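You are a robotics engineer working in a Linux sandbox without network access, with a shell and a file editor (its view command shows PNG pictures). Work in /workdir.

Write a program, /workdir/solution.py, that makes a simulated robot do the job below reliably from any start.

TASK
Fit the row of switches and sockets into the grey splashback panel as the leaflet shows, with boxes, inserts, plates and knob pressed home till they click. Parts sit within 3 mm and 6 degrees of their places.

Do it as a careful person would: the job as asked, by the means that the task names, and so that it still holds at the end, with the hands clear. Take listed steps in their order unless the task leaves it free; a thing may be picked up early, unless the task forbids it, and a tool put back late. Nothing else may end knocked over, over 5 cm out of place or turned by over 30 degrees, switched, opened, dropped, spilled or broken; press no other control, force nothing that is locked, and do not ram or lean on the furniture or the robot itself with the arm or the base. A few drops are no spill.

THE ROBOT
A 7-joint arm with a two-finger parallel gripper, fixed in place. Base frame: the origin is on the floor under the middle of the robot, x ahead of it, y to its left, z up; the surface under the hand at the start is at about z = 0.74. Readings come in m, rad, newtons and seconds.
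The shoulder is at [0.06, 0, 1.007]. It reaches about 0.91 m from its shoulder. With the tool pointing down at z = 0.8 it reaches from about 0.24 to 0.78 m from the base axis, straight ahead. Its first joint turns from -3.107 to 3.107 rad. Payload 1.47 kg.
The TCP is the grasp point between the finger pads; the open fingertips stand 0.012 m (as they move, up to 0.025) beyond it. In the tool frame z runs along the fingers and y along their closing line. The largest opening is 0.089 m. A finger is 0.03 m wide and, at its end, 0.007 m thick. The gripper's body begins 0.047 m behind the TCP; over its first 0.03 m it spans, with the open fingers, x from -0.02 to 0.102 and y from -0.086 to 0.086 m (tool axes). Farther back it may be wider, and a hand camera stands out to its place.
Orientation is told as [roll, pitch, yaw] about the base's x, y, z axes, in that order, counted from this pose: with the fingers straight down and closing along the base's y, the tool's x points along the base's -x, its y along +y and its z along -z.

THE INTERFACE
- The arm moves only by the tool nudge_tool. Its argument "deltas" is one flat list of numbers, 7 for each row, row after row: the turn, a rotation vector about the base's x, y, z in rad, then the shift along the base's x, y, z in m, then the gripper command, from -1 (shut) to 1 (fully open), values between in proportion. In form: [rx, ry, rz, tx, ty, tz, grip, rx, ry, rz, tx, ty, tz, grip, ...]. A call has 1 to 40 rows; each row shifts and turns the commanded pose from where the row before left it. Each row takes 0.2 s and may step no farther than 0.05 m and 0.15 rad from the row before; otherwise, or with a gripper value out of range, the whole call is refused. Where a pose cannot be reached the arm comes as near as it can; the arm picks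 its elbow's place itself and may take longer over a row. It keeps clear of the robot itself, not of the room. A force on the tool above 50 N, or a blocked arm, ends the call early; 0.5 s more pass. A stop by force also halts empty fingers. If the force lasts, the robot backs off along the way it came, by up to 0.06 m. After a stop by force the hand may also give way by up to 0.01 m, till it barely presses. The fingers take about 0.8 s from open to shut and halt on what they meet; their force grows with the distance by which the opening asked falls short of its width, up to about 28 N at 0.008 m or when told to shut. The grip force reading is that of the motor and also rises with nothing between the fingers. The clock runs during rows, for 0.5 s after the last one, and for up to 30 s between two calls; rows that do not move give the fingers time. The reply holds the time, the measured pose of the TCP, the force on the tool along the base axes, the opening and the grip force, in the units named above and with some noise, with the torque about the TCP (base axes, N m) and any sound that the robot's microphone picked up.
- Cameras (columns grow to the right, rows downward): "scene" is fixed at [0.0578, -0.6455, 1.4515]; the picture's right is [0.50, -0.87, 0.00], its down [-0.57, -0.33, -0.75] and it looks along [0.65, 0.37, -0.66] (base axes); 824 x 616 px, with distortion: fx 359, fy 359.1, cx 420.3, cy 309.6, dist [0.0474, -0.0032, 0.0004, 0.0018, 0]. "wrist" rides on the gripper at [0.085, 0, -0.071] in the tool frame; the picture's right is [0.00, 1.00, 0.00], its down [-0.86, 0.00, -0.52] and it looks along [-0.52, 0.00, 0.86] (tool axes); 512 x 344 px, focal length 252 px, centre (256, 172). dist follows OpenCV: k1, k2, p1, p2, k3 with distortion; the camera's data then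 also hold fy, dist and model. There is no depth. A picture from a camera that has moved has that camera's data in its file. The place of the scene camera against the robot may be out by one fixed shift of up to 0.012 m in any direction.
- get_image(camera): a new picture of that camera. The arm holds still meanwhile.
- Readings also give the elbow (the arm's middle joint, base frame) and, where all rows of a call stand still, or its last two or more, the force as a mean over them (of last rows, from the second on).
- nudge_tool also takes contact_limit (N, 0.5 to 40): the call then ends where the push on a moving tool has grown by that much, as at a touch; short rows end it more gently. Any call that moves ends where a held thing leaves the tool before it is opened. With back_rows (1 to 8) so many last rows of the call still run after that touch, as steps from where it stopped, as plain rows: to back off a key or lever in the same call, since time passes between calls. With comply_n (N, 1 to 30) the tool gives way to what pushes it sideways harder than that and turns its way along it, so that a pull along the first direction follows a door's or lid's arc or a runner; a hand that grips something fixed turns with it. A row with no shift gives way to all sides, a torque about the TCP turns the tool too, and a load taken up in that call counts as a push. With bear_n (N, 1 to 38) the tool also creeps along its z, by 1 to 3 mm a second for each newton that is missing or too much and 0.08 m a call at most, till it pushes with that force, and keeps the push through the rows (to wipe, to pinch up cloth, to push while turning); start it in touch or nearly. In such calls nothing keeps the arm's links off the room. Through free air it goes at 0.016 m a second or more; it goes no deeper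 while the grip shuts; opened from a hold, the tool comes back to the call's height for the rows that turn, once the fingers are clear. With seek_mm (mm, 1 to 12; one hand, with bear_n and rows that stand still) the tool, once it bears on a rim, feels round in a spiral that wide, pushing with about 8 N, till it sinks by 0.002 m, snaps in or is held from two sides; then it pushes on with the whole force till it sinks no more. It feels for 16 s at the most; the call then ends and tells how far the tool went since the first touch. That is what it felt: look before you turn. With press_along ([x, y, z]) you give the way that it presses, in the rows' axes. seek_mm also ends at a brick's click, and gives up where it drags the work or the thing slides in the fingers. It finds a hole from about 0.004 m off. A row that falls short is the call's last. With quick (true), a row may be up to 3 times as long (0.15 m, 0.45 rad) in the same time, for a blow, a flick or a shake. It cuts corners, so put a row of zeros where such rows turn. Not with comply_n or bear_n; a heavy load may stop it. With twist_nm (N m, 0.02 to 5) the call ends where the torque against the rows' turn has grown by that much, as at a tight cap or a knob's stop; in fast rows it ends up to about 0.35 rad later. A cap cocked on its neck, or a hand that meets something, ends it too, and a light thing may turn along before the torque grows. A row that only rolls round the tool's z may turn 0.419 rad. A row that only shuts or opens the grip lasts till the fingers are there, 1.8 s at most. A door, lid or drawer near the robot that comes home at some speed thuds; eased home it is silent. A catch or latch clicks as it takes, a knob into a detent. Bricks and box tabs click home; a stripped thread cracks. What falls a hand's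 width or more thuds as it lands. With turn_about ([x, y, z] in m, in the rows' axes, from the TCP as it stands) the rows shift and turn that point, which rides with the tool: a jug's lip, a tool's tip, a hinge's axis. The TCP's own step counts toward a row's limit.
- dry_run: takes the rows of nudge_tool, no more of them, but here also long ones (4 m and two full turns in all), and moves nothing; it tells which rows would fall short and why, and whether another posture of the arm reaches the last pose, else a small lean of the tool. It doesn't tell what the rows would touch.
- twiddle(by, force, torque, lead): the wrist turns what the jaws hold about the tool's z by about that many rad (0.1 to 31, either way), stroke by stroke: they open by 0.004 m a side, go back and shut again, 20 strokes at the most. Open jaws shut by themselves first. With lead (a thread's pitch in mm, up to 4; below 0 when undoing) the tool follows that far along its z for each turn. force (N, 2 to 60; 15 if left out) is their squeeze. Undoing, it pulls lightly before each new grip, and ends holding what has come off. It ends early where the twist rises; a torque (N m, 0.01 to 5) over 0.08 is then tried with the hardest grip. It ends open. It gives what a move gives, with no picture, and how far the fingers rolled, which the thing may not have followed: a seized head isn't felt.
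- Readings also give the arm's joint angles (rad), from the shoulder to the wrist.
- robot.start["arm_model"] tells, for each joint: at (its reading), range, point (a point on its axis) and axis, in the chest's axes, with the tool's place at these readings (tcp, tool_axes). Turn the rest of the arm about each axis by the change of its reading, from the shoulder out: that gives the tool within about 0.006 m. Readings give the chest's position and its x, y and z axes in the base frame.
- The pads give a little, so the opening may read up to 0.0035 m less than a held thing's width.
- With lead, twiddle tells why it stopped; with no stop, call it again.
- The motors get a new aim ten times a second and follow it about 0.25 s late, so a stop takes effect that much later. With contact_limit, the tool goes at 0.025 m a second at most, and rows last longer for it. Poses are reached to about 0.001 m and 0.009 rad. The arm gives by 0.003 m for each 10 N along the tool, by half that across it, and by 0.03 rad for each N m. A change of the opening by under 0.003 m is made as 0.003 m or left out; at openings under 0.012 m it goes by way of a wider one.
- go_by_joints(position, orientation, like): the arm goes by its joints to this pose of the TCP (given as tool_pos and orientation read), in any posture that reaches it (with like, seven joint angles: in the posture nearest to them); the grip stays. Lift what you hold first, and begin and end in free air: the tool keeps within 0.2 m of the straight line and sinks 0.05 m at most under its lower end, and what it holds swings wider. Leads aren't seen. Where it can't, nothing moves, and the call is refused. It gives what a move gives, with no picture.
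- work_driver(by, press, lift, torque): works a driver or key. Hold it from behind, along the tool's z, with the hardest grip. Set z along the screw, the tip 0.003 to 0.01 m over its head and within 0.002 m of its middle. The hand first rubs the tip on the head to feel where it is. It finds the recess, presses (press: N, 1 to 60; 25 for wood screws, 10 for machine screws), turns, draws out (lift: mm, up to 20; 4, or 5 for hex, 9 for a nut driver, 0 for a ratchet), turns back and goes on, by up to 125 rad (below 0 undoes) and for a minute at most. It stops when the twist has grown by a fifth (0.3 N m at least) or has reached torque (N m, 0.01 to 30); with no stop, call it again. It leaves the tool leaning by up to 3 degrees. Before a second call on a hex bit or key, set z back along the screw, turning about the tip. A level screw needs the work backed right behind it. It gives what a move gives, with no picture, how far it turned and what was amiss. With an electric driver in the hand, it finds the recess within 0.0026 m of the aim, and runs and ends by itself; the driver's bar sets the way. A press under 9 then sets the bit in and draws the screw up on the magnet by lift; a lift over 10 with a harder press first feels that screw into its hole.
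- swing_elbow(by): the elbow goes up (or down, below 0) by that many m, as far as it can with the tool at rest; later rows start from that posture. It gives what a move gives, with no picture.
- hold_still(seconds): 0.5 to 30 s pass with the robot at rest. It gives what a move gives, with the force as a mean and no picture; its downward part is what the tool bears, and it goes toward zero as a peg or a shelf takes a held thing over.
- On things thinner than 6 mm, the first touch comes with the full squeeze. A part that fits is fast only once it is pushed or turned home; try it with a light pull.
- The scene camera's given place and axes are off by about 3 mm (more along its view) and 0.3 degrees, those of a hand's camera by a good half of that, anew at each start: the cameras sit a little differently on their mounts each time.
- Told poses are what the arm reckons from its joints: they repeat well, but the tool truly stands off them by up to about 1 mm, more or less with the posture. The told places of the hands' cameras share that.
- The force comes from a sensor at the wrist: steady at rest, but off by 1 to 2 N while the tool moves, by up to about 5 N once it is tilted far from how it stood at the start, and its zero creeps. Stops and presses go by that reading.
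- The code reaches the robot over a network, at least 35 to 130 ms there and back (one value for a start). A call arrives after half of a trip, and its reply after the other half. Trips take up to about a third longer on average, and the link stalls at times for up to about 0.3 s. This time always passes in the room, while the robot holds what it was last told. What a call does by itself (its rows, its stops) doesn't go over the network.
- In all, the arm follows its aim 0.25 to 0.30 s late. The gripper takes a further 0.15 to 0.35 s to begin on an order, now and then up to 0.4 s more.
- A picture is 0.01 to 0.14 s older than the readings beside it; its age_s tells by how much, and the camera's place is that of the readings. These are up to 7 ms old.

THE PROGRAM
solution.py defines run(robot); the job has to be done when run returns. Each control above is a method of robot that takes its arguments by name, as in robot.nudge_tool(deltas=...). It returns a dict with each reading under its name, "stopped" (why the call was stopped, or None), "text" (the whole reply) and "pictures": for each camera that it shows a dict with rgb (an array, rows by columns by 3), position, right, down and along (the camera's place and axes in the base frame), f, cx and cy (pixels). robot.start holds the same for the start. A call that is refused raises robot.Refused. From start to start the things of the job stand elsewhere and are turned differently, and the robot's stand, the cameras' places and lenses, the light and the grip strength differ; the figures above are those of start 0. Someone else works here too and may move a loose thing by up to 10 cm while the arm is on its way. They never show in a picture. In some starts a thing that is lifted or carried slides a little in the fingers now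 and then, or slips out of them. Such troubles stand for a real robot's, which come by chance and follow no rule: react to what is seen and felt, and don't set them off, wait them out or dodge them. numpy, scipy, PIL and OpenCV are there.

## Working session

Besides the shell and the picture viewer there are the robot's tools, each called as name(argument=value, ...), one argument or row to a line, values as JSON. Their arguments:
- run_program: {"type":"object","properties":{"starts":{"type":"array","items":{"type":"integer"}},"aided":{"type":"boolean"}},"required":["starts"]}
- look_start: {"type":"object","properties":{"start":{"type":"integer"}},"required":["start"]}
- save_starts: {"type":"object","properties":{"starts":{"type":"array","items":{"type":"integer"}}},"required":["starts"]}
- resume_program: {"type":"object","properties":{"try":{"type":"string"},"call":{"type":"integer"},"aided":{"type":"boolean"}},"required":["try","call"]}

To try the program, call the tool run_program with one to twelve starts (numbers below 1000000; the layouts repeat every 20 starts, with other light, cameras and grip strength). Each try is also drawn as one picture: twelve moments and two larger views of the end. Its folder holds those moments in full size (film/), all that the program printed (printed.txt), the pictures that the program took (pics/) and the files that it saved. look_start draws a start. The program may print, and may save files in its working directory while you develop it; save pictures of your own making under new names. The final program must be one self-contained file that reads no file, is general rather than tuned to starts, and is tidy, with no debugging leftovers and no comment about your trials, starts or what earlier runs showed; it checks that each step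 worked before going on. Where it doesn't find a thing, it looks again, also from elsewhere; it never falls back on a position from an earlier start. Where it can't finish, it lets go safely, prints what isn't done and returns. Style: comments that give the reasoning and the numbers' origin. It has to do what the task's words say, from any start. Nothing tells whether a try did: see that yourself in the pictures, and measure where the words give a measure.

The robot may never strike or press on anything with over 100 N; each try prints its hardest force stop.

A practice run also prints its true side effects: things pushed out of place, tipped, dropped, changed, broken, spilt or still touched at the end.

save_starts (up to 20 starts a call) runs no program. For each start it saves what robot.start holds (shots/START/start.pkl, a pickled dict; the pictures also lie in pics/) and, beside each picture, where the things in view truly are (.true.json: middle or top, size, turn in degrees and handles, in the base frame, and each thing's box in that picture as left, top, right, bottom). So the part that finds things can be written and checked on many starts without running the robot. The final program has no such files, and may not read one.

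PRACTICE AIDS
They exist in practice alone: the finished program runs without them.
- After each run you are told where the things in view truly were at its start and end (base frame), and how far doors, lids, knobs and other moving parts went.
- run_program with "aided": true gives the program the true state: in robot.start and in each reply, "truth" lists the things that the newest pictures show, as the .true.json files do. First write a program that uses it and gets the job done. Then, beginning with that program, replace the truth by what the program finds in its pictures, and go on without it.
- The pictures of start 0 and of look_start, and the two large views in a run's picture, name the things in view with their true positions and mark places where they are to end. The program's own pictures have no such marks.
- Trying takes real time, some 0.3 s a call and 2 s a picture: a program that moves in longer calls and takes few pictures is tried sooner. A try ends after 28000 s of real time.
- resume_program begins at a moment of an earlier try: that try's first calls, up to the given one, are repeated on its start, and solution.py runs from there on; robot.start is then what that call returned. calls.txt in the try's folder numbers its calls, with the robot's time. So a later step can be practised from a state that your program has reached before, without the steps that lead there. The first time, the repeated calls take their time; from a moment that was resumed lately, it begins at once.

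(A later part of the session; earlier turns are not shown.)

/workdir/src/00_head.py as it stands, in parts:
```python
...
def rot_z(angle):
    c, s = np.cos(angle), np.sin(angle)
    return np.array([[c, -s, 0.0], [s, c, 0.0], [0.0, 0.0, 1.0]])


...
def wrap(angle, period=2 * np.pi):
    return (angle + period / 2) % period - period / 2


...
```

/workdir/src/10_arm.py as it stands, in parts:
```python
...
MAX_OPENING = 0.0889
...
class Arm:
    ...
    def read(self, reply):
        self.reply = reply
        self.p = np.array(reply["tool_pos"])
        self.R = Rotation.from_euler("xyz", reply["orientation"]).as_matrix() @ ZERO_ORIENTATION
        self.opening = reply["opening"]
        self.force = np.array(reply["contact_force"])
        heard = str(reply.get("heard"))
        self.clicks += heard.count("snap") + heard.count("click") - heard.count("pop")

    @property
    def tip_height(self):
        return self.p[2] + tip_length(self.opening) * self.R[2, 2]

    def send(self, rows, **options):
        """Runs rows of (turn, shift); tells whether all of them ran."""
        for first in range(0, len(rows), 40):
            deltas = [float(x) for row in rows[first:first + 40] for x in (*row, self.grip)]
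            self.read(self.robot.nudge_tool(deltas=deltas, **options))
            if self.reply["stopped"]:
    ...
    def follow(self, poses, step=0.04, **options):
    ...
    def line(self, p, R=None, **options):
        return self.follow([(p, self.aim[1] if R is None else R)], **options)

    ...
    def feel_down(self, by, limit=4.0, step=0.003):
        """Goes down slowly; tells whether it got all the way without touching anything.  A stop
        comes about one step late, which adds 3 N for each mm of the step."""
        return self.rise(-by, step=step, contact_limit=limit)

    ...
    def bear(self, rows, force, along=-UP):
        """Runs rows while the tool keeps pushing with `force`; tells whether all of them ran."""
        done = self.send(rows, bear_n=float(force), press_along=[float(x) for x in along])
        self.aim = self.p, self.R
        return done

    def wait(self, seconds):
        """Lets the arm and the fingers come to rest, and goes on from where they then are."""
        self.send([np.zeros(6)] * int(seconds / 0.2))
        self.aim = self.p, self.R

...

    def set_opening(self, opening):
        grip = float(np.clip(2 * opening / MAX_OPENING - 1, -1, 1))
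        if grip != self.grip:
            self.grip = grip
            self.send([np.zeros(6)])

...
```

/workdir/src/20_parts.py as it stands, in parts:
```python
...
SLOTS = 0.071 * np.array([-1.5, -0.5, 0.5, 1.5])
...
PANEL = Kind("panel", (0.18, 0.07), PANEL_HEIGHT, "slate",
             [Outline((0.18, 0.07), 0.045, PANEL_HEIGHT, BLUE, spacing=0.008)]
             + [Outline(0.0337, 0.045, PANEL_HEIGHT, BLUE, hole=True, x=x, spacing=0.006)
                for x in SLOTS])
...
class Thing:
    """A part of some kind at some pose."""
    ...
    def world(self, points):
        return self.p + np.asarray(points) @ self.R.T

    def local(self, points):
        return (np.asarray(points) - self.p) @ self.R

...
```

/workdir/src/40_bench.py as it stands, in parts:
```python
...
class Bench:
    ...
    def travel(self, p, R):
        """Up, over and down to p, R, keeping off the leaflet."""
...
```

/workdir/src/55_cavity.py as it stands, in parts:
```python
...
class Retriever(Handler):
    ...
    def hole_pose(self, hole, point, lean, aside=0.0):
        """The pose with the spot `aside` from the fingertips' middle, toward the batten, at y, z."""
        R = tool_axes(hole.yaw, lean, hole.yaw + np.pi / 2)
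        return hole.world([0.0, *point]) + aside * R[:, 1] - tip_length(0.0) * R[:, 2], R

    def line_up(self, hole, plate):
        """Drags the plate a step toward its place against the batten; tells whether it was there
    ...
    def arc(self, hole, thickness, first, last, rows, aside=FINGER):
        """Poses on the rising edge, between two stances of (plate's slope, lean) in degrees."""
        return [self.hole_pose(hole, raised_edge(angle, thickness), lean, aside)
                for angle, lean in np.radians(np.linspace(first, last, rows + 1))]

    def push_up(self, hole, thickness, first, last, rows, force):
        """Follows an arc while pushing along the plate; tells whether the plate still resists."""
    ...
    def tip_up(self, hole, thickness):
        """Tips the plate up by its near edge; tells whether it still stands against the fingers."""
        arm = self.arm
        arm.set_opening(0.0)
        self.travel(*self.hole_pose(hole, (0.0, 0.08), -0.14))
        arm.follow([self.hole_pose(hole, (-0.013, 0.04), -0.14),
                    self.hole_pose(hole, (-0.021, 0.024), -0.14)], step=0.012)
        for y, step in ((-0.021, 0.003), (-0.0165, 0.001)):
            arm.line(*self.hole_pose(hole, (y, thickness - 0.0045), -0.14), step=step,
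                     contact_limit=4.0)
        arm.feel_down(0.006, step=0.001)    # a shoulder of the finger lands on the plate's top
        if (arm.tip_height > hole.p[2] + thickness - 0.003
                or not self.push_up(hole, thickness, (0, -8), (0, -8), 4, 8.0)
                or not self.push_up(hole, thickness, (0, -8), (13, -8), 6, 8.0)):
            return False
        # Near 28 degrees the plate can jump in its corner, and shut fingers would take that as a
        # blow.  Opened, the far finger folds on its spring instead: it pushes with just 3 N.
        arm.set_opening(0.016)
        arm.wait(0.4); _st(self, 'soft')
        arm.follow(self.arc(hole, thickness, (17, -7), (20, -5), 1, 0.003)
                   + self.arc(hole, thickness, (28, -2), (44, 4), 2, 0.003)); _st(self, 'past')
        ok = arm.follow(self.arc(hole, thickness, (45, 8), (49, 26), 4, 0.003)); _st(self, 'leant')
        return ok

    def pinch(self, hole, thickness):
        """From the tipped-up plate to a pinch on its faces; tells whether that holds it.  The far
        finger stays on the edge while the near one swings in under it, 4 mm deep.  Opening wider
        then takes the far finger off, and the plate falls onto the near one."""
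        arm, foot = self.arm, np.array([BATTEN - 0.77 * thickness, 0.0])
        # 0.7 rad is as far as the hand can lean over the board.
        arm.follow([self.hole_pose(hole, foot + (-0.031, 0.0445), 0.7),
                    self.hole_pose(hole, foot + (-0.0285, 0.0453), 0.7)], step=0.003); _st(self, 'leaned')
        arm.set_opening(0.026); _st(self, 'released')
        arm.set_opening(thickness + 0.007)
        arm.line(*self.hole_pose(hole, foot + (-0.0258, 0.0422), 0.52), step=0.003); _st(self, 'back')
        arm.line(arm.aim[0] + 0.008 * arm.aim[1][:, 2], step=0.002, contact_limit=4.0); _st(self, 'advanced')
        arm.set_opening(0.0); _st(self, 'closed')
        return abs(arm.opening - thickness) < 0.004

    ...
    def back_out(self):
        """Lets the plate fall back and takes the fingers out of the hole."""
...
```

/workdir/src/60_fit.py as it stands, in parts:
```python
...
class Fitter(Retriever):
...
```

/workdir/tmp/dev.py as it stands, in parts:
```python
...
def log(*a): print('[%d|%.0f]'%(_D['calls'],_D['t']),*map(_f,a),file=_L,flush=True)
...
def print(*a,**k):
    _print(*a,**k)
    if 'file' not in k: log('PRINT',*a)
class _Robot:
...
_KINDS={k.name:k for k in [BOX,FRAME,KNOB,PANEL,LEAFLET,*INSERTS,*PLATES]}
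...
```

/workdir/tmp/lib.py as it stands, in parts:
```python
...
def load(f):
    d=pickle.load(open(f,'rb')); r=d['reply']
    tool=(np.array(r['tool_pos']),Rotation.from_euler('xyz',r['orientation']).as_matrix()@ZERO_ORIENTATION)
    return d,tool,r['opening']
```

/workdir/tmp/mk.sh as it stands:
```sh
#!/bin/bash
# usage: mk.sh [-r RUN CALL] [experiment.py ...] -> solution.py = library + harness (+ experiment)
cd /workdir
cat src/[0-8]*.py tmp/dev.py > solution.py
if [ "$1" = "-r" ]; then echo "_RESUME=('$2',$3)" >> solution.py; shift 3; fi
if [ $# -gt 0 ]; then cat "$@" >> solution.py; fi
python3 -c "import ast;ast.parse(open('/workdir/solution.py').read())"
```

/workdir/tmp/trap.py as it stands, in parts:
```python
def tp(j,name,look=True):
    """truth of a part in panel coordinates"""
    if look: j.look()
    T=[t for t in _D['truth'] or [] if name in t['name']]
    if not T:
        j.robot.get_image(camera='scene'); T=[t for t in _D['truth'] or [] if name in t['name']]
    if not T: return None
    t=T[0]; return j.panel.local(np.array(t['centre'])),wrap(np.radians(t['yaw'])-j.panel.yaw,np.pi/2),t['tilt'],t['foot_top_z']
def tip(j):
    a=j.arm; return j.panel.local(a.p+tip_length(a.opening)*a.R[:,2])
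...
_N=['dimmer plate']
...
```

```bash
cd /workdir; tmp/L 083 . 200 | head; cat > tmp/e36.py <<'E'
def true_thing(j,N):
    q,yaw,tilt,_=tp(j,N); k=_KINDS[N]
    return Thing(k,j.panel.world([q[0],q[1],0]),rot_z(j.panel.yaw+yaw))
def run(robot):
    j=Fitter(_Robot(robot)); arm=j.arm; P=j.panel
    holes=[Thing(PANEL,P.world([x,0,0]),P.R) for x in SLOTS]
    name=_CASE; _N[0]=name; T=_KINDS[name].outlines[0].top; n=0
    for _ in range(5*_COUNT):
        t=true_thing(j,name); hole=min(holes,key=lambda h:np.linalg.norm(h.p-t.p)); x,y,_=hole.local(t.p); a=wrap(t.yaw-hole.yaw,np.pi/2)
        if not j.line_up(hole,t): continue
        up=j.tip_up(hole,T); t1=tp(j,name)[2]; ok=up and j.pinch(hole,T); t2=tp(j,name)[2]
        log('ATTEMPT','at %.0f %.0f %.0f'%(x*1e3,y*1e3,np.degrees(a)),'up',up,t1,'pinch',ok,t2,'%.1f'%(arm.opening*1e3)); j.back_out(); n+=1
        if n==_COUNT: break
E
cat > tmp/v.py <<'E'
def _st(j,tag):
    if tag in _SHOW:
        t=tp(j,_N[0]); log('   ',tag,'tip',tip(j)[1:]*1e3,'F',(j.panel.R.T@j.arm.force)[1:],'open %.0f'%(j.arm.opening*1e3),'tilt',t[2],t[0][1:]*1e3)
_CASE='dimmer plate'; _COUNT=2; _SHOW=('pushed','soft','past','leant','leaned','released','back','advanced')
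E
sed -i 's/        # Near 28 degrees the plate can jump/        _st(self, "pushed")\n&/' src/55_cavity.py
tmp/mk.sh -r 082_start214 75 tmp/trap.py tmp/e36.py tmp/v.py
```

```text
[172|0] q [ 3.1 -1.3 -1.5  1.3  1.7 -1.6 -2.3] True
[173|296] TEXT : [[1.0, 0.0, 0.0], [0.0, 1.0, 0.0001], [0.0, -0.0001, 1.0]]
[176|303] q [ 0.6 -0.3 -0.   2.3 -0.   0.6  0. ] False
```

resume_program(
  try="082_start214",
  call=75,
  aided=true,
)

```text
start 214: the program ran to its end; ended at 233 s after 61 calls; force stops 0; side effects: none; picture: runs/084_start214/film.png
truly, at the start (base frame, m): cover frame middle [0.277, 0.251, 0.746], turned -54.0 degrees; flush box middle [0.251, 0.587, 0.758], turned -109.0 degrees; flush box middle [-0.019, 0.53, 0.758], turned -14.0 degrees; flush box middle [0.163, 0.451, 0.758], turned 97.0 degrees; flush box middle [0.106, 0.575, 0.758], turned 137.0 degrees; red light switch insert middle [0.771, 0.26, 0.758], turned -91.0 degrees; blue dimmer insert middle [0.648, 0.14, 0.766], turned -39.0 degrees; black socket insert middle [0.711, -0.113, 0.758], turned -1.0 degrees; green aerial insert middle [0.464, 0.099, 0.758], turned 122.0 degrees; rocker plate middle [0.451, 0.464, 0.748], turned -82.0 degrees; dimmer plate middle [0.302, 0.433, 0.746], turned 174.0 degrees; socket plate middle [0.644, 0.296, 0.748], turned -136.0 degrees; aerial plate middle [0.126, 0.703, 0.748], turned -29.0 degrees; dimmer knob middle [0.543, 0.034, 0.747], turned -169.0 degrees
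truly, at the end (base frame, m): cover frame middle [0.277, 0.251, 0.746], turned -54.0 degrees; flush box middle [0.251, 0.587, 0.758], turned -109.0 degrees; flush box middle [-0.019, 0.53, 0.758], turned -14.0 degrees; flush box middle [0.163, 0.451, 0.758], turned 97.0 degrees; flush box middle [0.106, 0.575, 0.758], turned 137.0 degrees; red light switch insert middle [0.771, 0.26, 0.758], turned -91.0 degrees; blue dimmer insert middle [0.648, 0.14, 0.766], turned -39.0 degrees; black socket insert middle [0.711, -0.113, 0.758], turned -1.0 degrees; green aerial insert middle [0.464, 0.099, 0.758], turned 122.0 degrees; rocker plate middle [0.451, 0.464, 0.748], turned -82.0 degrees; dimmer plate middle [0.318, 0.441, 0.746], turned 135.0 degrees; socket plate middle [0.644, 0.296, 0.748], turned -136.0 degrees; aerial plate middle [0.126, 0.703, 0.748], turned -29.0 degrees; dimmer knob middle [0.543, 0.034, 0.747], turned -169.0 degrees; leaflet middle [0.607, 0.585, 0.873], turned -36.0 degrees
```

```bash
cd /workdir; tmp/L 084 . 200
```

```text
[83|183]    arc (0, -8) [-11.2   5.7] gap 3.3 angle 0 [ 2.  -8.5  4.4]
[84|185]    arc (13, -8) [-10.1  15.5] gap 1.9 angle 10 [ 0.4 -7.6  0.3]
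[85|185]     pushed tip [-15.6  16.4] F [-7.6  0.3] open 0 tilt 10 [17.9 11.1]
[88|188]     soft tip [-16.   15.9] F [ 0.1 -0.2] open 16 tilt 0 [18.6  6.1]
[90|189]     past tip [ 5.  44.3] F [ 0.3 -0.4] open 16 tilt 0 [18.6  6.1]
[92|191]     leant tip [ 4.3 43.8] F [ 0.1 -0.5] open 16 tilt 0 [18.6  6.1]
[95|193]     leaned tip [ 9.5 44.7] F [ 0.2 -0.4] open 16 tilt 0 [18.6  6.1]
[97|194]     released tip [10.3 45.5] F [2.5 1.2] open 25 tilt 0 [18.6  6.1]
[100|196]     back tip [12.7 41.4] F [ 0.2 -0.3] open 19 tilt 0 [18.6  6.1]
[102|198]     advanced tip [16.3 34.5] F [-0.1 -0.1] open 19 tilt 0 [18.6  6.1]
[104|199] ATTEMPT at -1 19 0 up True 0 pinch False 0 0.0
[113|213]    arc (0, -8) [-10.8   6.3] gap 2.7 angle 1 [  2.2 -10.    5.8]
[114|215]    arc (13, -8) [-9.9 16.8] gap 1.8 angle 11 [ 1.5 -7.7  0.5]
[115|215]     pushed tip [-15.4  17.7] F [-7.7  0.5] open 0 tilt 11 [17.9 11.1]
[118|217]     soft tip [-15.7  17. ] F [ 0.1 -0.3] open 16 tilt 0 [18.6  6.1]
[120|219]     past tip [ 5.2 44.3] F [-0.2 -0.2] open 16 tilt 0 [18.6  6.1]
[122|221]     leant tip [ 3.4 42.8] F [ 0.4 -0.4] open 16 tilt 0 [18.6  6.1]
[125|222]     leaned tip [ 9.8 43.5] F [ 0.3 -0.5] open 16 tilt 0 [18.6  6.1]
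[127|224]     released tip [10.8 44.5] F [2.9 1.5] open 25 tilt 0 [18.6  6.1]
[130|227]     back tip [12.1 40.5] F [ 0.2 -0.5] open 19 tilt 0 [18.6  6.1]
[132|228]     advanced tip [16.2 34.4] F [ 0.2 -0.4] open 19 tilt 0 [18.6  6.1]
[134|230] ATTEMPT at -1 19 0 up True 0 pinch False 0 0.0
```

```bash
cd /workdir; for r in 082_start211 082_start218 082_start210 082_start213; do echo == $r; tmp/L $r "arc|ATTEMPT|under (dim|sock).* [01]\.[89]" 150 | head -12; done; grep -l " soft " runs/07[4-9]*/log.txt runs/08[01]*/log.txt; 
```

```text
== 082_start211
[45|92]   under dimmer plate 0.8654 0.5192 0.6326 [26.2  5.6  0. ] true-est [-0.4  0.1  0.1] yaw 0.0 tilt 0
[53|110]   under dimmer plate 0.9792 0.9231 0.5114 [-1.   7.2  0. ] true-est [-1.2  0.5  0.1] yaw 0.2 tilt 0
[61|125]   under dimmer plate 0.9688 0.6154 0.5130 [-1.1 18.2  0. ] true-est [0.  0.5 0.1] yaw -0.7 tilt 0
[68|140]    arc (0, -8) [-11.3   6.1] gap 3.3 angle 0 [ 0.7 -9.4  5.2]
[69|142]    arc (13, -8) [-9.7 15.5] gap 1.4 angle 10 [ 1.1 -8.3  0.7]
[80|158] ATTEMPT drawn
[91|178]   under socket plate 0.3043 0.8846 0.4454 [-5.8 -3.9  0. ] 
[93|181]   under socket plate 0.2174 0.8846 0.4269 [-8.6  4.8  0. ] 
== 082_start218
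[47|98]   under dimmer plate 0.9615 0.5769 0.6660 [15.2 -9.   0. ] true-est [-1.3 -0.3 -0.8] yaw -0.1 tilt 0
[55|116]   under dimmer plate 1.0000 0.9615 0.6523 [-2.5  7.3  0. ] true-est [-0.6 -0.6 -0.8] yaw 0.3 tilt 0
[70|147]    arc (0, -8) [-10.5   5.7] gap 2.6 angle 0 [-0.2 -8.6  4.4]
[71|149]    arc (13, -8) [-9.4 14.9] gap 1.1 angle 9 [-0.6 -8.6  0.8]
[81|164] ATTEMPT failed
[93|188]    arc (0, -8) [-10.2   6.2] gap 2.2 angle 0 [-1.4 -8.   4.8]
[94|190]    arc (13, -8) [-9.1 15.4] gap 0.8 angle 10 [-0.5 -8.1  0.8]
[104|206] ATTEMPT failed
[116|230]    arc (0, -8) [-10.7   5.8] gap 2.7 angle 0 [-0.9 -9.   4.3]
[117|232]    arc (13, -8) [-9.2 15.9] gap 1.0 angle 10 [-0.1 -7.3  0.4]
[128|249] ATTEMPT drawn
== 082_start210
[51|110]   under socket plate 1.0000 0.8462 0.8735 [-0.3 10.9  0. ] true-est [-0.1 -0.4  0. ] yaw 0.6 tilt 0
[59|128]   under socket plate 0.9778 0.8654 0.8612 [-1.5  8.9  0. ] true-est [-0.3  0.2  0. ] yaw 0.3 tilt 0
[67|146]   under socket plate 0.9783 0.8846 0.8680 [0.1 8.7 0. ] true-est [-0.5  0.4  0. ] yaw -0.5 tilt 0
[82|176]    arc (0, -8) [-11.    8.8] gap 2.8 angle 2 [-0.8 -8.3  3.9]
[83|178]    arc (13, -8) [-9.5 18.3] gap 1.1 angle 11 [-0.3 -7.6  0.5]
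[94|196] ATTEMPT drawn
== 082_start213
[47|95]   under socket plate 1.0000 0.8654 0.7799 [7.3 1.9 0. ] true-est [-0.3  0.3  0.6] yaw 0.4 tilt 0
[55|113]   under socket plate 0.9783 0.8846 0.7002 [-3.1  8.7  0. ] true-est [0.1 0.5 0.6] yaw 0.4 tilt 0
[63|131]   under socket plate 1.0000 0.8654 0.7048 [0.2 9.1 0. ] true-est [0.8 0.1 0.6] yaw -0.0 tilt 0
[71|147]   under socket plate 0.9936 0.5962 0.7508 [ 0.6 18.8  0. ] true-est [0.4 0.4 0.6] yaw 0.0 tilt 0
[78|162]    arc (0, -8) [-10.   9.] gap 1.8 angle 2 [-2.1 -8.9  4.3]
[79|164]    arc (13, -8) [-8.3 19. ] gap 0.0 angle 12 [-0.3 -8.2  0.9]
[90|182] ATTEMPT drawn
runs/078_start190/log.txt
runs/079_start190/log.txt
```

```bash
cd /workdir; grep -h -E "soft|past|ATTEMPT" runs/079_start190/log.txt | cut -c1-130 | head -8; cat > tmp/e41.py <<'E'
_V=[(18,-7,0.016),(21,-6,0.016),(18,-7,0.012),(13,-8,0.012),(21,-3,0.016),(18,-4,0.016),(21,-6,0.012),(23,-5,0.016)]
_K=[0]
def tip_up(self, hole, thickness):
    arm = self.arm; A,L,W=_V[_K[0]%len(_V)]; _K[0]+=1; log('VAR',A,L,W)
    arm.set_opening(0.0)
    self.travel(*self.hole_pose(hole, (0.0, 0.08), -0.14))
    arm.follow([self.hole_pose(hole, (-0.013, 0.04), -0.14), self.hole_pose(hole, (-0.021, 0.024), -0.14)], step=0.012)
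    for y, step in ((-0.021, 0.003), (-0.0165, 0.001)):
        arm.line(*self.hole_pose(hole, (y, thickness - 0.0045), -0.14), step=step, contact_limit=4.0)
    arm.feel_down(0.006, step=0.001)
    if (arm.tip_height > hole.p[2] + thickness - 0.003
            or not self.push_up(hole, thickness, (0, -8), (0, -8), 4, 8.0)
            or not self.push_up(hole, thickness, (0, -8), (13, -8), 6, 8.0)
            or (A>13 and not self.push_up(hole, thickness, (13, -8), (A, L), 4, 8.0))):
        return False
    _st(self,'pushed')
    arm.set_opening(W)
    arm.wait(0.4); _st(self, 'soft')
    arm.follow(self.arc(hole, thickness, (A, L), (A+1, L+1), 1, 0.003)[1:]
               + self.arc(hole, thickness, (28, -2), (44, 4), 2, 0.003)); _st(self, 'past')
    arm.set_opening(0.016)
    ok = arm.follow(self.arc(hole, thickness, (45, 8), (49, 26), 4, 0.003)); _st(self, 'leant')
    return ok
Retriever.tip_up=tip_up
_COUNT=8; _SHOW=('pushed','soft','past','leant','leaned','released')
E
tmp/mk.sh -r 082_start214 75 tmp/trap.py tmp/e36.py tmp/v.py tmp/e41.py
```

```text
[259|466]     soft tip [-10.2  21.3] F [0.4 0. ] open 16 tilt 0 [18.4  8. ]
[261|468]     past tip [-1.3 43.7] F [ 0.1 -0.3] open 16 tilt 0 [18.4  8. ]
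[274|478] ATTEMPT at -1 17 2 up True 0 pinch False 0 0.0
[287|496]     soft tip [-11.9  21.3] F [-3.   0.5] open 16 tilt 16 [17. 15.]
[289|498]     past tip [ 0.5 43.6] F [-1.5  2. ] open 16 tilt 47 [21.9 25. ]
[302|507] ATTEMPT at -1 18 0 up True 61 pinch False 71 0.0
[320|538]     soft tip [-11.9  21.2] F [-3.   0.6] open 16 tilt 16 [17. 15.]
[322|540]     past tip [ 0.6 43.9] F [-1.4  1.9] open 16 tilt 48 [21.9 25. ]
```

resume_program(
  try="082_start214",
  call=75,
  aided=true,
)

```text
start 214: the program ran to its end; ended at 427 s after 235 calls; force stops 0; side effects: none; picture: runs/085_start214/film.png
truly, at the start (base frame, m): cover frame middle [0.277, 0.251, 0.746], turned -54.0 degrees; flush box middle [0.251, 0.587, 0.758], turned -109.0 degrees; flush box middle [-0.019, 0.53, 0.758], turned -14.0 degrees; flush box middle [0.163, 0.451, 0.758], turned 97.0 degrees; flush box middle [0.106, 0.575, 0.758], turned 137.0 degrees; red light switch insert middle [0.771, 0.26, 0.758], turned -91.0 degrees; blue dimmer insert middle [0.648, 0.14, 0.766], turned -39.0 degrees; black socket insert middle [0.711, -0.113, 0.758], turned -1.0 degrees; green aerial insert middle [0.464, 0.099, 0.758], turned 122.0 degrees; rocker plate middle [0.451, 0.464, 0.748], turned -82.0 degrees; dimmer plate middle [0.302, 0.433, 0.746], turned 174.0 degrees; socket plate middle [0.644, 0.296, 0.748], turned -136.0 degrees; aerial plate middle [0.126, 0.703, 0.748], turned -29.0 degrees; dimmer knob middle [0.543, 0.034, 0.747], turned -169.0 degrees
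truly, at the end (base frame, m): cover frame middle [0.277, 0.251, 0.746], turned -54.0 degrees; flush box middle [0.251, 0.587, 0.758], turned -109.0 degrees; flush box middle [-0.019, 0.53, 0.758], turned -14.0 degrees; flush box middle [0.163, 0.451, 0.758], turned 97.0 degrees; flush box middle [0.106, 0.575, 0.758], turned 137.0 degrees; red light switch insert middle [0.771, 0.26, 0.758], turned -91.0 degrees; blue dimmer insert middle [0.648, 0.14, 0.766], turned -39.0 degrees; black socket insert middle [0.711, -0.113, 0.758], turned -1.0 degrees; green aerial insert middle [0.464, 0.099, 0.758], turned 122.0 degrees; rocker plate middle [0.451, 0.464, 0.748], turned -82.0 degrees; dimmer plate middle [0.322, 0.437, 0.746], turned 135.0 degrees; socket plate middle [0.644, 0.296, 0.748], turned -136.0 degrees; aerial plate middle [0.126, 0.703, 0.748], turned -29.0 degrees; dimmer knob middle [0.543, 0.034, 0.747], turned -169.0 degrees; leaflet middle [0.607, 0.585, 0.873], turned -36.0 degrees
```

```bash
cd /workdir; tmp/L 085 . 130 | grep -v "arc (0\|arc (13"
```

```text
[76|0] VAR 18 -7 0.0160
[85|186]    arc (18, -7) [-9.3 19.9] gap 1.5 angle 14 [ 0.7 -7.8  1.2]
[86|186]     pushed tip [-14.8  20.6] F [-7.8  1.2] open 0 tilt 14 [17.9 13.1]
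[89|189]     soft tip [-15.   19.8] F [ 0.4 -0.4] open 16 tilt 0 [18.6  6.1]
[91|191]     past tip [ 5.4 44.1] F [ 0.3 -0.4] open 16 tilt 0 [18.6  6.1]
[93|193]     leant tip [ 4.5 44. ] F [-0.1 -0.6] open 16 tilt 0 [18.6  6.1]
[96|194]     leaned tip [ 9.7 45.1] F [-0.1 -0.5] open 16 tilt 0 [18.6  6.1]
[98|196]     released tip [10.2 45.7] F [2.3 0.9] open 26 tilt 0 [18.6  6.1]
[103|201] ATTEMPT at -1 19 0 up True 0 pinch False 0 0.0
[106|204] VAR 21 -6 0.0160
[114|218]    arc (21, -6) [-8.3 23.9] gap 1.3 angle 19 [ 1.2 -8.1  1.7]
[115|218]     pushed tip [-13.8  24.6] F [-8.1  1.7] open 0 tilt 20 [17.9 15.1]
[118|220]     soft tip [-14.   24.3] F [ 0.1 -0.3] open 16 tilt 0 [18.6  6.1]
[120|222]     past tip [ 5.5 43.7] F [ 0.2 -0.4] open 16 tilt 0 [18.6  6.1]
[122|224]     leant tip [ 3.9 43.4] F [ 0.1 -0.6] open 16 tilt 0 [18.6  6.1]
[125|225]     leaned tip [ 9.6 44.3] F [ 0.4 -0.6] open 16 tilt 0 [18.6  6.1]
[127|226]     released tip [10.6 45. ] F [2.5 1.2] open 26 tilt 0 [18.6  6.1]
[132|232] ATTEMPT at -1 19 0 up True 0 pinch False 0 0.0
[135|235] VAR 18 -7 0.0120
[143|249]    arc (18, -7) [-9.2 21.3] gap 1.6 angle 16 [ 0.1 -7.   0.9]
[144|249]     pushed tip [-14.6  22. ] F [-7.   0.9] open 0 tilt 16 [17.9 14.1]
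[147|252]     soft tip [-14.5  21.6] F [ 0.1 -0.7] open 12 tilt 0 [18.6  6.1]
[149|253]     past tip [ 3.8 43.5] F [ 0.1 -0.2] open 12 tilt 0 [18.6  6.1]
[152|256]     leant tip [ 4.6 43.6] F [ 0.1 -0.8] open 16 tilt 0 [18.6  6.1]
[155|258]     leaned tip [10.  44.9] F [ 0.1 -0.9] open 16 tilt 0 [18.6  6.1]
[157|259]     released tip [10.4 45.2] F [1.2 0. ] open 26 tilt 0 [18.6  6.1]
[162|265] ATTEMPT at -1 19 0 up True 0 pinch False 0 0.0
[165|268] VAR 13 -8 0.0120
[173|280]     pushed tip [-15.4  17.5] F [-6.6  0.6] open 0 tilt 11 [17.9 11.1]
[176|282]     soft tip [-15.4  16.7] F [ 0.2 -0.5] open 12 tilt 0 [18.6  6.1]
[178|284]     past tip [ 4.2 44.3] F [ 0.3 -0.6] open 12 tilt 0 [18.6  6.1]
[181|287]     leant tip [ 3.3 43.3] F [ 0.1 -0.7] open 16 tilt 0 [18.6  6.1]
[184|289]     leaned tip [ 9.4 44.2] F [ 0.1 -0.9] open 16 tilt 0 [18.6  6.1]
[186|290]     released tip [10.1 45.6] F [2.9 0.8] open 25 tilt 0 [18.6  6.1]
[191|296] ATTEMPT at -1 19 0 up True 0 pinch False 0 0.0
[194|299] VAR 21 -3 0.0160
[202|313]    arc (21, -3) [-8.5 23.2] gap 1.3 angle 18 [ 1.1 -8.8  1.6]
[203|313]     pushed tip [-14.   23.6] F [-8.8  1.6] open 0 tilt 18 [17.9 14.1]
[206|316]     soft tip [-13.7  23. ] F [ 0.  -0.7] open 16 tilt 0 [18.6  6.1]
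[208|317]     past tip [ 5.  43.3] F [ 0.3 -0.3] open 16 tilt 0 [18.6  6.1]
[210|319]     leant tip [ 3.9 43.4] F [ 0.2 -0.8] open 16 tilt 0 [18.6  6.1]
[213|321]     leaned tip [ 9.1 44.7] F [ 0.1 -0.8] open 16 tilt 0 [18.6  6.1]
[215|322]     released tip [10.1 45.3] F [2.8 1.3] open 25 tilt 0 [18.6  6.1]
[220|328] ATTEMPT at -1 19 0 up True 0 pinch False 0 0.0
[223|330] VAR 18 -4 0.0160
[231|344]    arc (18, -4) [-9.2 20.8] gap 1.5 angle 15 [ 1.2 -6.6 -2.1]
[232|344]     pushed tip [-14.6  21.3] F [-6.6 -2.1] open 0 tilt 15 [17.9 13.1]
[235|347]     soft tip [-15.   20.2] F [-2.4  0. ] open 16 tilt 16 [17.9 14.1]
[237|349]     past tip [ 5.  44.7] F [-1.1  2. ] open 16 tilt 54 [24.9 26.1]
[239|351]     leant tip [ 3.9 43.2] F [-2.1  1.8] open 16 tilt 53 [24.9 25.1]
[242|352]     leaned tip [ 5.3 43.6] F [-10.7   6.6] open 16 tilt 41 [21.4 23.1]
[244|354]     released tip [ 8.9 46.1] F [4.9 2.4] open 25 tilt 0 [17.9  6.1]
[249|360] ATTEMPT at 1 19 0 up True 53 pinch False 0 0.0
[252|363] VAR 21 -6 0.0120
[260|376]    arc (21, -6) [-8.2 23.9] gap 1.2 angle 19 [ 1.4 -9.3  1.8]
[261|376]     pushed tip [-13.7  24.6] F [-9.3  1.8] open 0 tilt 19 [17.9 15.1]
[264|379]     soft tip [-14.1  23.7] F [ 0.1 -0.7] open 12 tilt 0 [18.6  6.1]
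[266|381]     past tip [ 5.8 43.5] F [ 0.1 -0.4] open 12 tilt 0 [18.6  6.1]
[269|384]     leant tip [ 3.3 43.3] F [ 0.1 -0.3] open 16 tilt 0 [18.6  6.1]
[272|385]     leaned tip [ 9.3 44.9] F [ 0.1 -0.5] open 16 tilt 0 [18.6  6.1]
[274|386]     released tip [ 9.8 45.4] F [2.6 1.1] open 25 tilt 0 [18.6  6.1]
[279|392] ATTEMPT at 1 18 -2 up True 0 pinch False 0 0.0
[282|395] VAR 23 -5 0.0160
[290|409]    arc (23, -5) [-8.1 24.9] gap 1.3 angle 20 [ 0.9 -8.8  0.8]
[291|409]     pushed tip [-13.6  25.4] F [-8.8  0.8] open 0 tilt 19 [18.6 15.1]
[294|412]     soft tip [-14.   24.6] F [-2.1  0.5] open 16 tilt 20 [17.9 15.1]
[296|413]     past tip [ 5.3 44.9] F [-1.2  2.1] open 17 tilt 53 [24.2 25.1]
[298|415]     leant tip [ 3.7 43.5] F [-2.  2.] open 16 tilt 53 [24.2 25.1]
[301|417]     leaned tip [ 9.2 43.7] F [-0.1  0.4] open 16 tilt 0 [18.6  6.1]
[303|418]     released tip [10.8 45.3] F [2.9 1.6] open 26 tilt 0 [18.6  6.1]
[308|424] ATTEMPT at 2 19 0 up True 53 pinch False 0 0.0
```

```bash
cd /workdir; cat > tmp/e41.py <<'E'
_V=['idle','fwd','bear','fwd','bear','back','fwd','bear']
_K=[0]
def tip_up(self, hole, thickness):
    arm = self.arm; V=_V[_K[0]%len(_V)]; _K[0]+=1; log('VAR',V); A,L=18,-6
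    arm.set_opening(0.0)
    self.travel(*self.hole_pose(hole, (0.0, 0.08), -0.14))
    arm.follow([self.hole_pose(hole, (-0.013, 0.04), -0.14), self.hole_pose(hole, (-0.021, 0.024), -0.14)], step=0.012)
    for y, step in ((-0.021, 0.003), (-0.0165, 0.001)):
        arm.line(*self.hole_pose(hole, (y, thickness - 0.0045), -0.14), step=step, contact_limit=4.0)
    arm.feel_down(0.006, step=0.001)
    if (arm.tip_height > hole.p[2] + thickness - 0.003
            or not self.push_up(hole, thickness, (0, -8), (0, -8), 4, 8.0)
            or not self.push_up(hole, thickness, (0, -8), (A, L), 8, 8.0)):
        return False
    _st(self,'pushed'); d=hole.R@[0,np.cos(0.25),-np.sin(0.25)]
    g=2*0.016/MAX_OPENING-1
    if V=='idle':
        arm.send([np.zeros(6)]*3); _st(self,'idle'); arm.set_opening(0.016)
    if V=='fwd':
        arm.grip=g; arm.send([np.r_[0,0,0,0.0007*d]]*3)
    if V=='back':
        arm.send([np.r_[0,0,0,0.0015*d]]); _st(self,'idle'); arm.set_opening(0.016)
    if V=='bear':
        arm.grip=g; arm.bear([np.zeros(6)]*4,4.0,d)
    arm.wait(0.4); _st(self, 'soft')
    if tp(self,_N[0])[2]<3: return False
    arm.follow(self.arc(hole, thickness, (A, L), (A+1, L+1), 1, 0.003)[1:]
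               + self.arc(hole, thickness, (28, -2), (44, 4), 2, 0.003)); _st(self, 'past')
    ok = arm.follow(self.arc(hole, thickness, (45, 8), (49, 26), 4, 0.003)); _st(self, 'leant')
    return ok
Retriever.tip_up=tip_up
_COUNT=8; _SHOW=('pushed','idle','soft','past','leant','leaned','released')
E
tmp/mk.sh -r 082_start214 75 tmp/trap.py tmp/e36.py tmp/v.py tmp/e41.py
```

```text
(no output)
```

resume_program(
  try="082_start214",
  call=75,
  aided=true,
)

```text
start 214: the program ran to its end; ended at 404 s after 201 calls; force stops 0; side effects: none; picture: runs/086_start214/film.png
truly, at the start (base frame, m): cover frame middle [0.277, 0.251, 0.746], turned -54.0 degrees; flush box middle [0.251, 0.587, 0.758], turned -109.0 degrees; flush box middle [-0.019, 0.53, 0.758], turned -14.0 degrees; flush box middle [0.163, 0.451, 0.758], turned 97.0 degrees; flush box middle [0.106, 0.575, 0.758], turned 137.0 degrees; red light switch insert middle [0.771, 0.26, 0.758], turned -91.0 degrees; blue dimmer insert middle [0.648, 0.14, 0.766], turned -39.0 degrees; black socket insert middle [0.711, -0.113, 0.758], turned -1.0 degrees; green aerial insert middle [0.464, 0.099, 0.758], turned 122.0 degrees; rocker plate middle [0.451, 0.464, 0.748], turned -82.0 degrees; dimmer plate middle [0.302, 0.433, 0.746], turned 174.0 degrees; socket plate middle [0.644, 0.296, 0.748], turned -136.0 degrees; aerial plate middle [0.126, 0.703, 0.748], turned -29.0 degrees; dimmer knob middle [0.543, 0.034, 0.747], turned -169.0 degrees
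truly, at the end (base frame, m): cover frame middle [0.277, 0.251, 0.746], turned -54.0 degrees; flush box middle [0.251, 0.587, 0.758], turned -109.0 degrees; flush box middle [-0.019, 0.53, 0.758], turned -14.0 degrees; flush box middle [0.163, 0.451, 0.758], turned 97.0 degrees; flush box middle [0.106, 0.575, 0.758], turned 137.0 degrees; red light switch insert middle [0.771, 0.26, 0.758], turned -91.0 degrees; blue dimmer insert middle [0.648, 0.14, 0.766], turned -39.0 degrees; black socket insert middle [0.711, -0.113, 0.758], turned -1.0 degrees; green aerial insert middle [0.464, 0.099, 0.758], turned 122.0 degrees; rocker plate middle [0.451, 0.464, 0.748], turned -82.0 degrees; dimmer plate middle [0.319, 0.44, 0.746], turned 135.0 degrees; socket plate middle [0.644, 0.296, 0.748], turned -136.0 degrees; aerial plate middle [0.126, 0.703, 0.748], turned -29.0 degrees; dimmer knob middle [0.543, 0.034, 0.747], turned -169.0 degrees; leaflet middle [0.607, 0.585, 0.873], turned -36.0 degrees
```

```bash
cd /workdir; tmp/L 086 . 130 | grep -v "arc ("
```

```text
[76|0] VAR idle
[85|185]     pushed tip [-15.2  19.8] F [-6.4 -1.9] open 0 tilt 14 [17.9 13.1]
[87|186]     idle tip [-14.6  21. ] F [-8.3  1.6] open 0 tilt 15 [17.9 13.1]
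[90|190]     soft tip [-15.   20.5] F [ 0.3 -0.3] open 16 tilt 0 [18.6  6.1]
[93|190] ATTEMPT at -1 19 0 up False 0 pinch False 0 15.9
[98|195] VAR fwd
[106|207]     pushed tip [-14.6  22. ] F [-7.2  1.1] open 0 tilt 16 [17.9 14.1]
[109|210]     soft tip [-8.5 22.1] F [ 0.1 -0.1] open 16 tilt 0 [18.6  6.1]
[112|210] ATTEMPT at -1 19 0 up False 0 pinch False 0 15.9
[117|216] VAR bear
[125|228]     pushed tip [-14.7  21.2] F [-9.   2.4] open 0 tilt 15 [17.9 13.1]
[128|231]     soft tip [-12.5  21.7] F [-2.1  0.3] open 16 tilt 19 [17.9 15.1]
[131|233]     past tip [ 1.5 42.8] F [-1.3  1.4] open 16 tilt 50 [23.5 25.1]
[133|235]     leant tip [ 4.7 46. ] F [-1.8  2.8] open 16 tilt 63 [27.8 27.1]
[136|236]     leaned tip [10.1 46. ] F [-1.   1.8] open 16 tilt 62 [27.8 27.1]
[138|238]     released tip [10.7 45.6] F [0.5 0.5] open 26 tilt 48 [21.4 25.1]
[143|244] ATTEMPT at -2 19 0 up True 63 pinch True 60 12.4
[153|262] VAR fwd
[161|276]     pushed tip [-14.4  22.3] F [-4.2  0.7] open 0 tilt 16 [17.9 14.1]
[164|280]     soft tip [-10.1  21.6] F [ 0.3 -0.4] open 16 tilt 0 [18.6  6.1]
[167|280] ATTEMPT at 1 19 0 up False 0 pinch False 0 15.9
[172|285] VAR bear
[180|297]     pushed tip [-14.6  21.2] F [-7.8  0.9] open 0 tilt 15 [17.9 13.1]
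[183|300]     soft tip [-12.1  22.3] F [-2.3  0.1] open 16 tilt 20 [17.9 15.1]
[186|302]     past tip [ 1.  42.9] F [-1.4  1.7] open 16 tilt 50 [23.5 25.1]
[188|304]     leant tip [ 5.1 45.3] F [-2.1  3.8] open 16 tilt 58 [25.6 26.1]
[191|305]     leaned tip [10.3 46.1] F [-0.9  1.7] open 16 tilt 64 [28.5 27.1]
[193|307]     released tip [10.6 45.2] F [ 0.3 -0.1] open 26 tilt 65 [28.5 27.1]
[198|312] ATTEMPT at 1 19 0 up True 58 pinch True 60 12.0
[208|331] VAR back
[216|345]     pushed tip [-14.5  22.1] F [-8.3  1.2] open 0 tilt 17 [17.9 14.1]
[218|346]     idle tip [-14.6  21.3] F [-11.5   2. ] open 0 tilt 15 [17.9 13.1]
[221|348]     soft tip [-14.4  20.7] F [ 0.2 -0.2] open 16 tilt 0 [18.6  6.1]
[224|348] ATTEMPT at -1 19 0 up False 0 pinch False 0 15.9
[229|354] VAR fwd
[237|366]     pushed tip [-14.8  21. ] F [-8.6  1.3] open 0 tilt 15 [17.9 13.1]
[240|369]     soft tip [-7.5 21.8] F [ 0.1 -0.3] open 16 tilt 0 [17.9  6.1]
[243|369] ATTEMPT at -1 19 0 up False 0 pinch False 0 15.9
[248|374] VAR bear
[256|386]     pushed tip [-14.6  22. ] F [-7.8  1.3] open 0 tilt 16 [18.6 14.1]
[259|389]     soft tip [-11.7  23.2] F [-2.4  0.4] open 16 tilt 21 [18.6 16.1]
[262|391]     past tip [ 0.1 42.3] F [-1.2  1.4] open 16 tilt 48 [22.8 24.1]
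[264|393]     leant tip [ 3.9 44. ] F [-2.   2.9] open 16 tilt 54 [24.2 26.1]
[267|394]     leaned tip [ 7.3 45.3] F [-5.2  3.6] open 16 tilt 48 [23.5 24.1]
[269|396]     released tip [ 9.3 46.8] F [1.6 2.5] open 26 tilt 0 [18.6  6.1]
[274|402] ATTEMPT at 0 18 2 up True 54 pinch False 0 0.0
```

```bash
cd /workdir; python3 - <<'E'
p='src/10_arm.py'; s=open(p).read()
old=s[s.index('    def set_opening(self, opening):'):s.index('    @property\n    def wound')]
new='''    def ask_opening(self, opening):
        """Sets the opening for the rows to come; tells whether that is a change."""
        before, self.grip = self.grip, float(np.clip(2 * opening / MAX_OPENING - 1, -1, 1))
        return self.grip != before

    def set_opening(self, opening):
        if self.ask_opening(opening):
            self.send([np.zeros(6)])

'''
open(p,'w').write(s.replace(old,new))
p='src/55_cavity.py'; s=open(p).read()
old=s[s.index('                or not self.push_up(hole, thickness, (0, -8), (13, -8), 6, 8.0)):'):s.index('    def pinch(')]
new='''                or not self.push_up(hole, thickness, (0, -8), (18, -6), 8, 8.0)):
            return False
        _st(self, "pushed")
        # Near 28 degrees the plate can jump in its corner, and shut fingers would take that as a
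        # blow.  Opened, the far finger folds on its spring instead: it pushes with just 3 N.  The
        # hand keeps bearing while they open, or the plate falls.
        arm.ask_opening(0.016)
        arm.bear([np.zeros(6)] * 4, 4.0, hole.R @ [0.0, np.cos(0.25), -np.sin(0.25)])
        arm.wait(0.4); _st(self, 'soft')
        arm.follow(self.arc(hole, thickness, (18, -6), (19, -5), 1, 0.003)[1:]
                   + self.arc(hole, thickness, (28, -2), (44, 4), 2, 0.003)); _st(self, 'past')
        ok = arm.follow(self.arc(hole, thickness, (45, 8), (49, 26), 4, 0.003)); _st(self, 'leant')
        return ok

'''
open(p,'w').write(s.replace(old,new))
E
ls; ls shots 2>/dev/null | tr '\n' ' '; cat > tmp/v.py <<'E'
def _st(j,tag):
    if tag in _SHOW:
        t=tp(j,_N[0]); log('   ',tag,'tip',tip(j)[1:]*1e3,'F',(j.panel.R.T@j.arm.force)[1:],'open %.0f'%(j.arm.opening*1e3),'tilt',t[2],t[0][1:]*1e3)
_CASE='socket plate'; _COUNT=8; _SHOW=('soft','leant','leaned')
E
tmp/L 082_start213 "SNAP.*tip_up"; tmp/mk.sh -r 082_start213 71 tmp/trap.py tmp/e36.py tmp/v.py
```

```text
pics
runs
shots
solution.py
src
start0
tmp
0 1 10 11 12 13 14 15 16 17 18 19 2 3 4 5 6 7 8 9 [71|147] SNAP 71 tip_up
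```

resume_program(
  try="082_start213",
  call=71,
  aided=true,
)

```text
start 213: the program ran to its end; ended at 498 s after 247 calls; force stops 0; side effects: none; picture: runs/087_start213/film.png
truly, at the start (base frame, m): cover frame middle [0.383, -0.13, 0.746], turned -97.0 degrees; flush box middle [0.632, -0.026, 0.758], turned -3.0 degrees; flush box middle [0.364, 0.11, 0.758], turned -17.0 degrees; flush box middle [0.507, 0.099, 0.758], turned -102.0 degrees; flush box middle [0.498, 0.195, 0.758], turned 4.0 degrees; red light switch insert middle [0.474, -0.429, 0.758], turned -3.0 degrees; blue dimmer insert middle [0.622, -0.433, 0.766], turned 14.0 degrees; black socket insert middle [0.364, -0.49, 0.758], turned -94.0 degrees; green aerial insert middle [0.362, -0.668, 0.758], turned -25.0 degrees; rocker plate middle [0.458, -0.621, 0.748], turned -84.0 degrees; dimmer plate middle [0.627, -0.202, 0.746], turned -6.0 degrees; socket plate middle [0.52, -0.212, 0.748], turned 108.0 degrees; aerial plate middle [0.443, 0.315, 0.748], turned -38.0 degrees; dimmer knob middle [0.671, -0.531, 0.747], turned -117.0 degrees; leaflet middle [0.815, -0.093, 0.873], turned -93.0 degrees
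truly, at the end (base frame, m): cover frame middle [0.383, -0.13, 0.746], turned -97.0 degrees; flush box middle [0.632, -0.026, 0.758], turned -3.0 degrees; flush box middle [0.364, 0.11, 0.758], turned -17.0 degrees; red light switch insert middle [0.474, -0.429, 0.758], turned -3.0 degrees; blue dimmer insert middle [0.622, -0.433, 0.766], turned 14.0 degrees; black socket insert middle [0.364, -0.49, 0.758], turned -94.0 degrees; green aerial insert middle [0.362, -0.668, 0.758], turned -25.0 degrees; rocker plate middle [0.458, -0.621, 0.748], turned -84.0 degrees; dimmer plate middle [0.627, -0.202, 0.746], turned -6.0 degrees; socket plate middle [0.532, -0.205, 0.748], turned 91.0 degrees; dimmer knob middle [0.671, -0.531, 0.747], turned -117.0 degrees; leaflet middle [0.815, -0.093, 0.873], turned -93.0 degrees
```

```bash
cd /workdir; tmp/L 087 . 130 | grep -v "arc (0"
```

```text
[80|164]    arc (18, -6) [-7.7 23.9] gap 0.1 angle 18 [-0.6 -7.7  1.4]
[83|167]     soft tip [-11.5  25.3] F [-2.7  0.6] open 16 tilt 20 [18.2 17.3]
[86|170]     leant tip [ 4.4 46. ] F [-2.3  3.2] open 16 tilt 57 [25.2 27.3]
[89|171]     leaned tip [ 9.  46.2] F [-1.3  2.5] open 16 tilt 66 [28.2 28.3]
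[95|180] ATTEMPT at 1 19 0 up True 57 pinch True 61 15.2
[112|212]    arc (18, -6) [-7.7 23.1] gap 0.2 angle 17 [-0.4 -8.2  1.4]
[115|215]     soft tip [-10.4  24.8] F [-2.6  0.6] open 16 tilt 19 [18.2 17.3]
[118|218]     leant tip [ 2.5 46.1] F [-1.9  2.6] open 16 tilt 56 [24.2 27.3]
[121|220]     leaned tip [ 7.6 46.4] F [-1.5  2.3] open 16 tilt 60 [26.2 28.3]
[127|228] ATTEMPT at 1 19 0 up True 56 pinch True 60 15.6
[144|261]    arc (18, -6) [-7.5 23.9] gap 0.2 angle 18 [ 0.9 -7.7  1.6]
[147|264]     soft tip [-10.6  24.5] F [-2.3  0.8] open 16 tilt 19 [18.2 17.3]
[150|267]     leant tip [ 4.1 47.1] F [-2.   3.9] open 16 tilt 61 [26.2 28.3]
[153|268]     leaned tip [ 8.  46.7] F [-1.5  3.5] open 16 tilt 61 [26.2 28.3]
[159|276] ATTEMPT at 1 19 0 up True 61 pinch True 51 17.7
[176|307]    arc (18, -6) [-7.8 22.7] gap 0.2 angle 16 [ 0.4 -7.8  1.5]
[179|310]     soft tip [-10.5  24.9] F [-2.4  0.9] open 16 tilt 19 [18.2 17.3]
[182|313]     leant tip [ 3.2 47. ] F [-2.5  4.3] open 16 tilt 59 [26.2 27.3]
[185|315]     leaned tip [ 7.9 46.5] F [-1.9  4.3] open 16 tilt 61 [26.2 28.3]
[191|322] ATTEMPT at 1 19 0 up True 59 pinch True 49 17.7
[203|339]    arc (18, -6) [-7.4 24. ] gap 0.4 angle 18 [ 0.8 -6.8  1.3]
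[206|342]     soft tip [-11.1  25. ] F [-2.3  1. ] open 16 tilt 20 [18.2 17.3]
[209|345]     leant tip [ 4.1 46.5] F [-2.7  5.2] open 16 tilt 57 [25.2 27.3]
[212|346]     leaned tip [ 8.1 46.5] F [-1.3  2.9] open 16 tilt 62 [26.2 28.3]
[218|354] ATTEMPT at 0 18 0 up True 57 pinch True 59 15.6
[235|386]    arc (18, -6) [-7.6 23.2] gap 0.3 angle 17 [-0.5 -8.5  1.5]
[238|389]     soft tip [-10.4  25.5] F [-2.3  0.8] open 16 tilt 20 [18.2 17.3]
[241|392]     leant tip [ 3.2 45.7] F [-2.4  3.5] open 16 tilt 55 [24.2 27.3]
[244|393]     leaned tip [ 7.6 46.1] F [-1.5  3. ] open 16 tilt 63 [27.2 28.3]
[250|400] ATTEMPT at 1 19 0 up True 55 pinch True 60 15.2
[267|432]    arc (18, -6) [-7.1 24.2] gap 0.6 angle 18 [-0.1 -6.4  1.2]
[270|435]     soft tip [-11.5  25.3] F [-2.4  0.8] open 16 tilt 20 [18.2 17.3]
[273|438]     leant tip [ 4.1 46.5] F [-2.1  3. ] open 16 tilt 57 [25.2 27.3]
[276|439]     leaned tip [ 9.4 46.5] F [-1.5  2.8] open 16 tilt 66 [28.2 28.3]
[282|445] ATTEMPT at 2 19 0 up True 57 pinch True 60 15.2
[299|478]    arc (18, -6) [-7.2 23.6] gap 0.6 angle 17 [ 0.7 -7.7  1.5]
[302|480]     soft tip [-10.4  24.9] F [-2.8  0.6] open 16 tilt 19 [18.2 17.3]
[305|484]     leant tip [ 3.6 46.4] F [-2.8  4.1] open 16 tilt 58 [25.2 27.3]
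[308|485]     leaned tip [ 7.6 45.8] F [-1.   2.6] open 16 tilt 63 [27.2 28.3]
[314|492] ATTEMPT at 0 19 0 up True 58 pinch True 49 17.7
```

```bash
cd /workdir; ls shots/3 shots/3/pics; python3 - <<'E'
import json,glob
f=glob.glob('/workdir/shots/3/pics/*scene*.true.json')[0]
d=json.load(open(f)); print(type(d)); T=d if isinstance(d,list) else d['things']
for t in T[:20]: print({k:t[k] for k in t if k in('name','centre','size','yaw')})
E
grep -h "^\[[0-9|]*\] panel" runs/{010,024,038,082}*/log.txt | wc -l
```

```text
shots/3:
pics
start.pkl

shots/3/pics:
000_scene.json
000_scene.png
000_scene.true.json
000_wrist.json
000_wrist.png
000_wrist.true.json
<class 'dict'>
{'name': 'cover frame', 'centre': [0.306, 0.281, 0.746], 'size': [0.295, 0.082, 0.012], 'yaw': -47.0}
{'name': 'flush box', 'centre': [0.141, 0.434, 0.758], 'size': [0.07, 0.07, 0.037], 'yaw': -90.0}
{'name': 'flush box', 'centre': [0.002, 0.585, 0.758], 'size': [0.07, 0.07, 0.037], 'yaw': 70.0}
{'name': 'flush box', 'centre': [0.466, 0.51, 0.758], 'size': [0.07, 0.07, 0.037], 'yaw': 39.0}
{'name': 'flush box', 'centre': [0.241, 0.59, 0.758], 'size': [0.07, 0.07, 0.037], 'yaw': -12.0}
{'name': 'red light switch insert', 'centre': [0.662, -0.072, 0.758], 'size': [0.07, 0.07, 0.036], 'yaw': 21.0}
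{'name': 'blue dimmer insert', 'centre': [0.508, 0.109, 0.766], 'size': [0.07, 0.07, 0.052], 'yaw': -76.0}
{'name': 'black socket insert', 'centre': [0.64, 0.169, 0.758], 'size': [0.07, 0.07, 0.036], 'yaw': 170.0}
{'name': 'green aerial insert', 'centre': [0.588, 0.03, 0.758], 'size': [0.07, 0.07, 0.036], 'yaw': -33.0}
{'name': 'rocker plate', 'centre': [0.641, 0.336, 0.748], 'size': [0.055, 0.055, 0.016], 'yaw': 172.0}
{'name': 'dimmer plate', 'centre': [0.389, 0.571, 0.746], 'size': [0.055, 0.055, 0.012], 'yaw': 13.0}
{'name': 'socket plate', 'centre': [0.788, 0.319, 0.748], 'size': [0.055, 0.055, 0.016], 'yaw': -166.0}
{'name': 'aerial plate', 'centre': [0.332, 0.661, 0.748], 'size': [0.055, 0.055, 0.016], 'yaw': 28.0}
{'name': 'dimmer knob', 'centre': [0.727, 0.012, 0.747], 'size': [0.032, 0.032, 0.015], 'yaw': -178.0}
24grep: runs/010*/log.txt: No such file or directory
```

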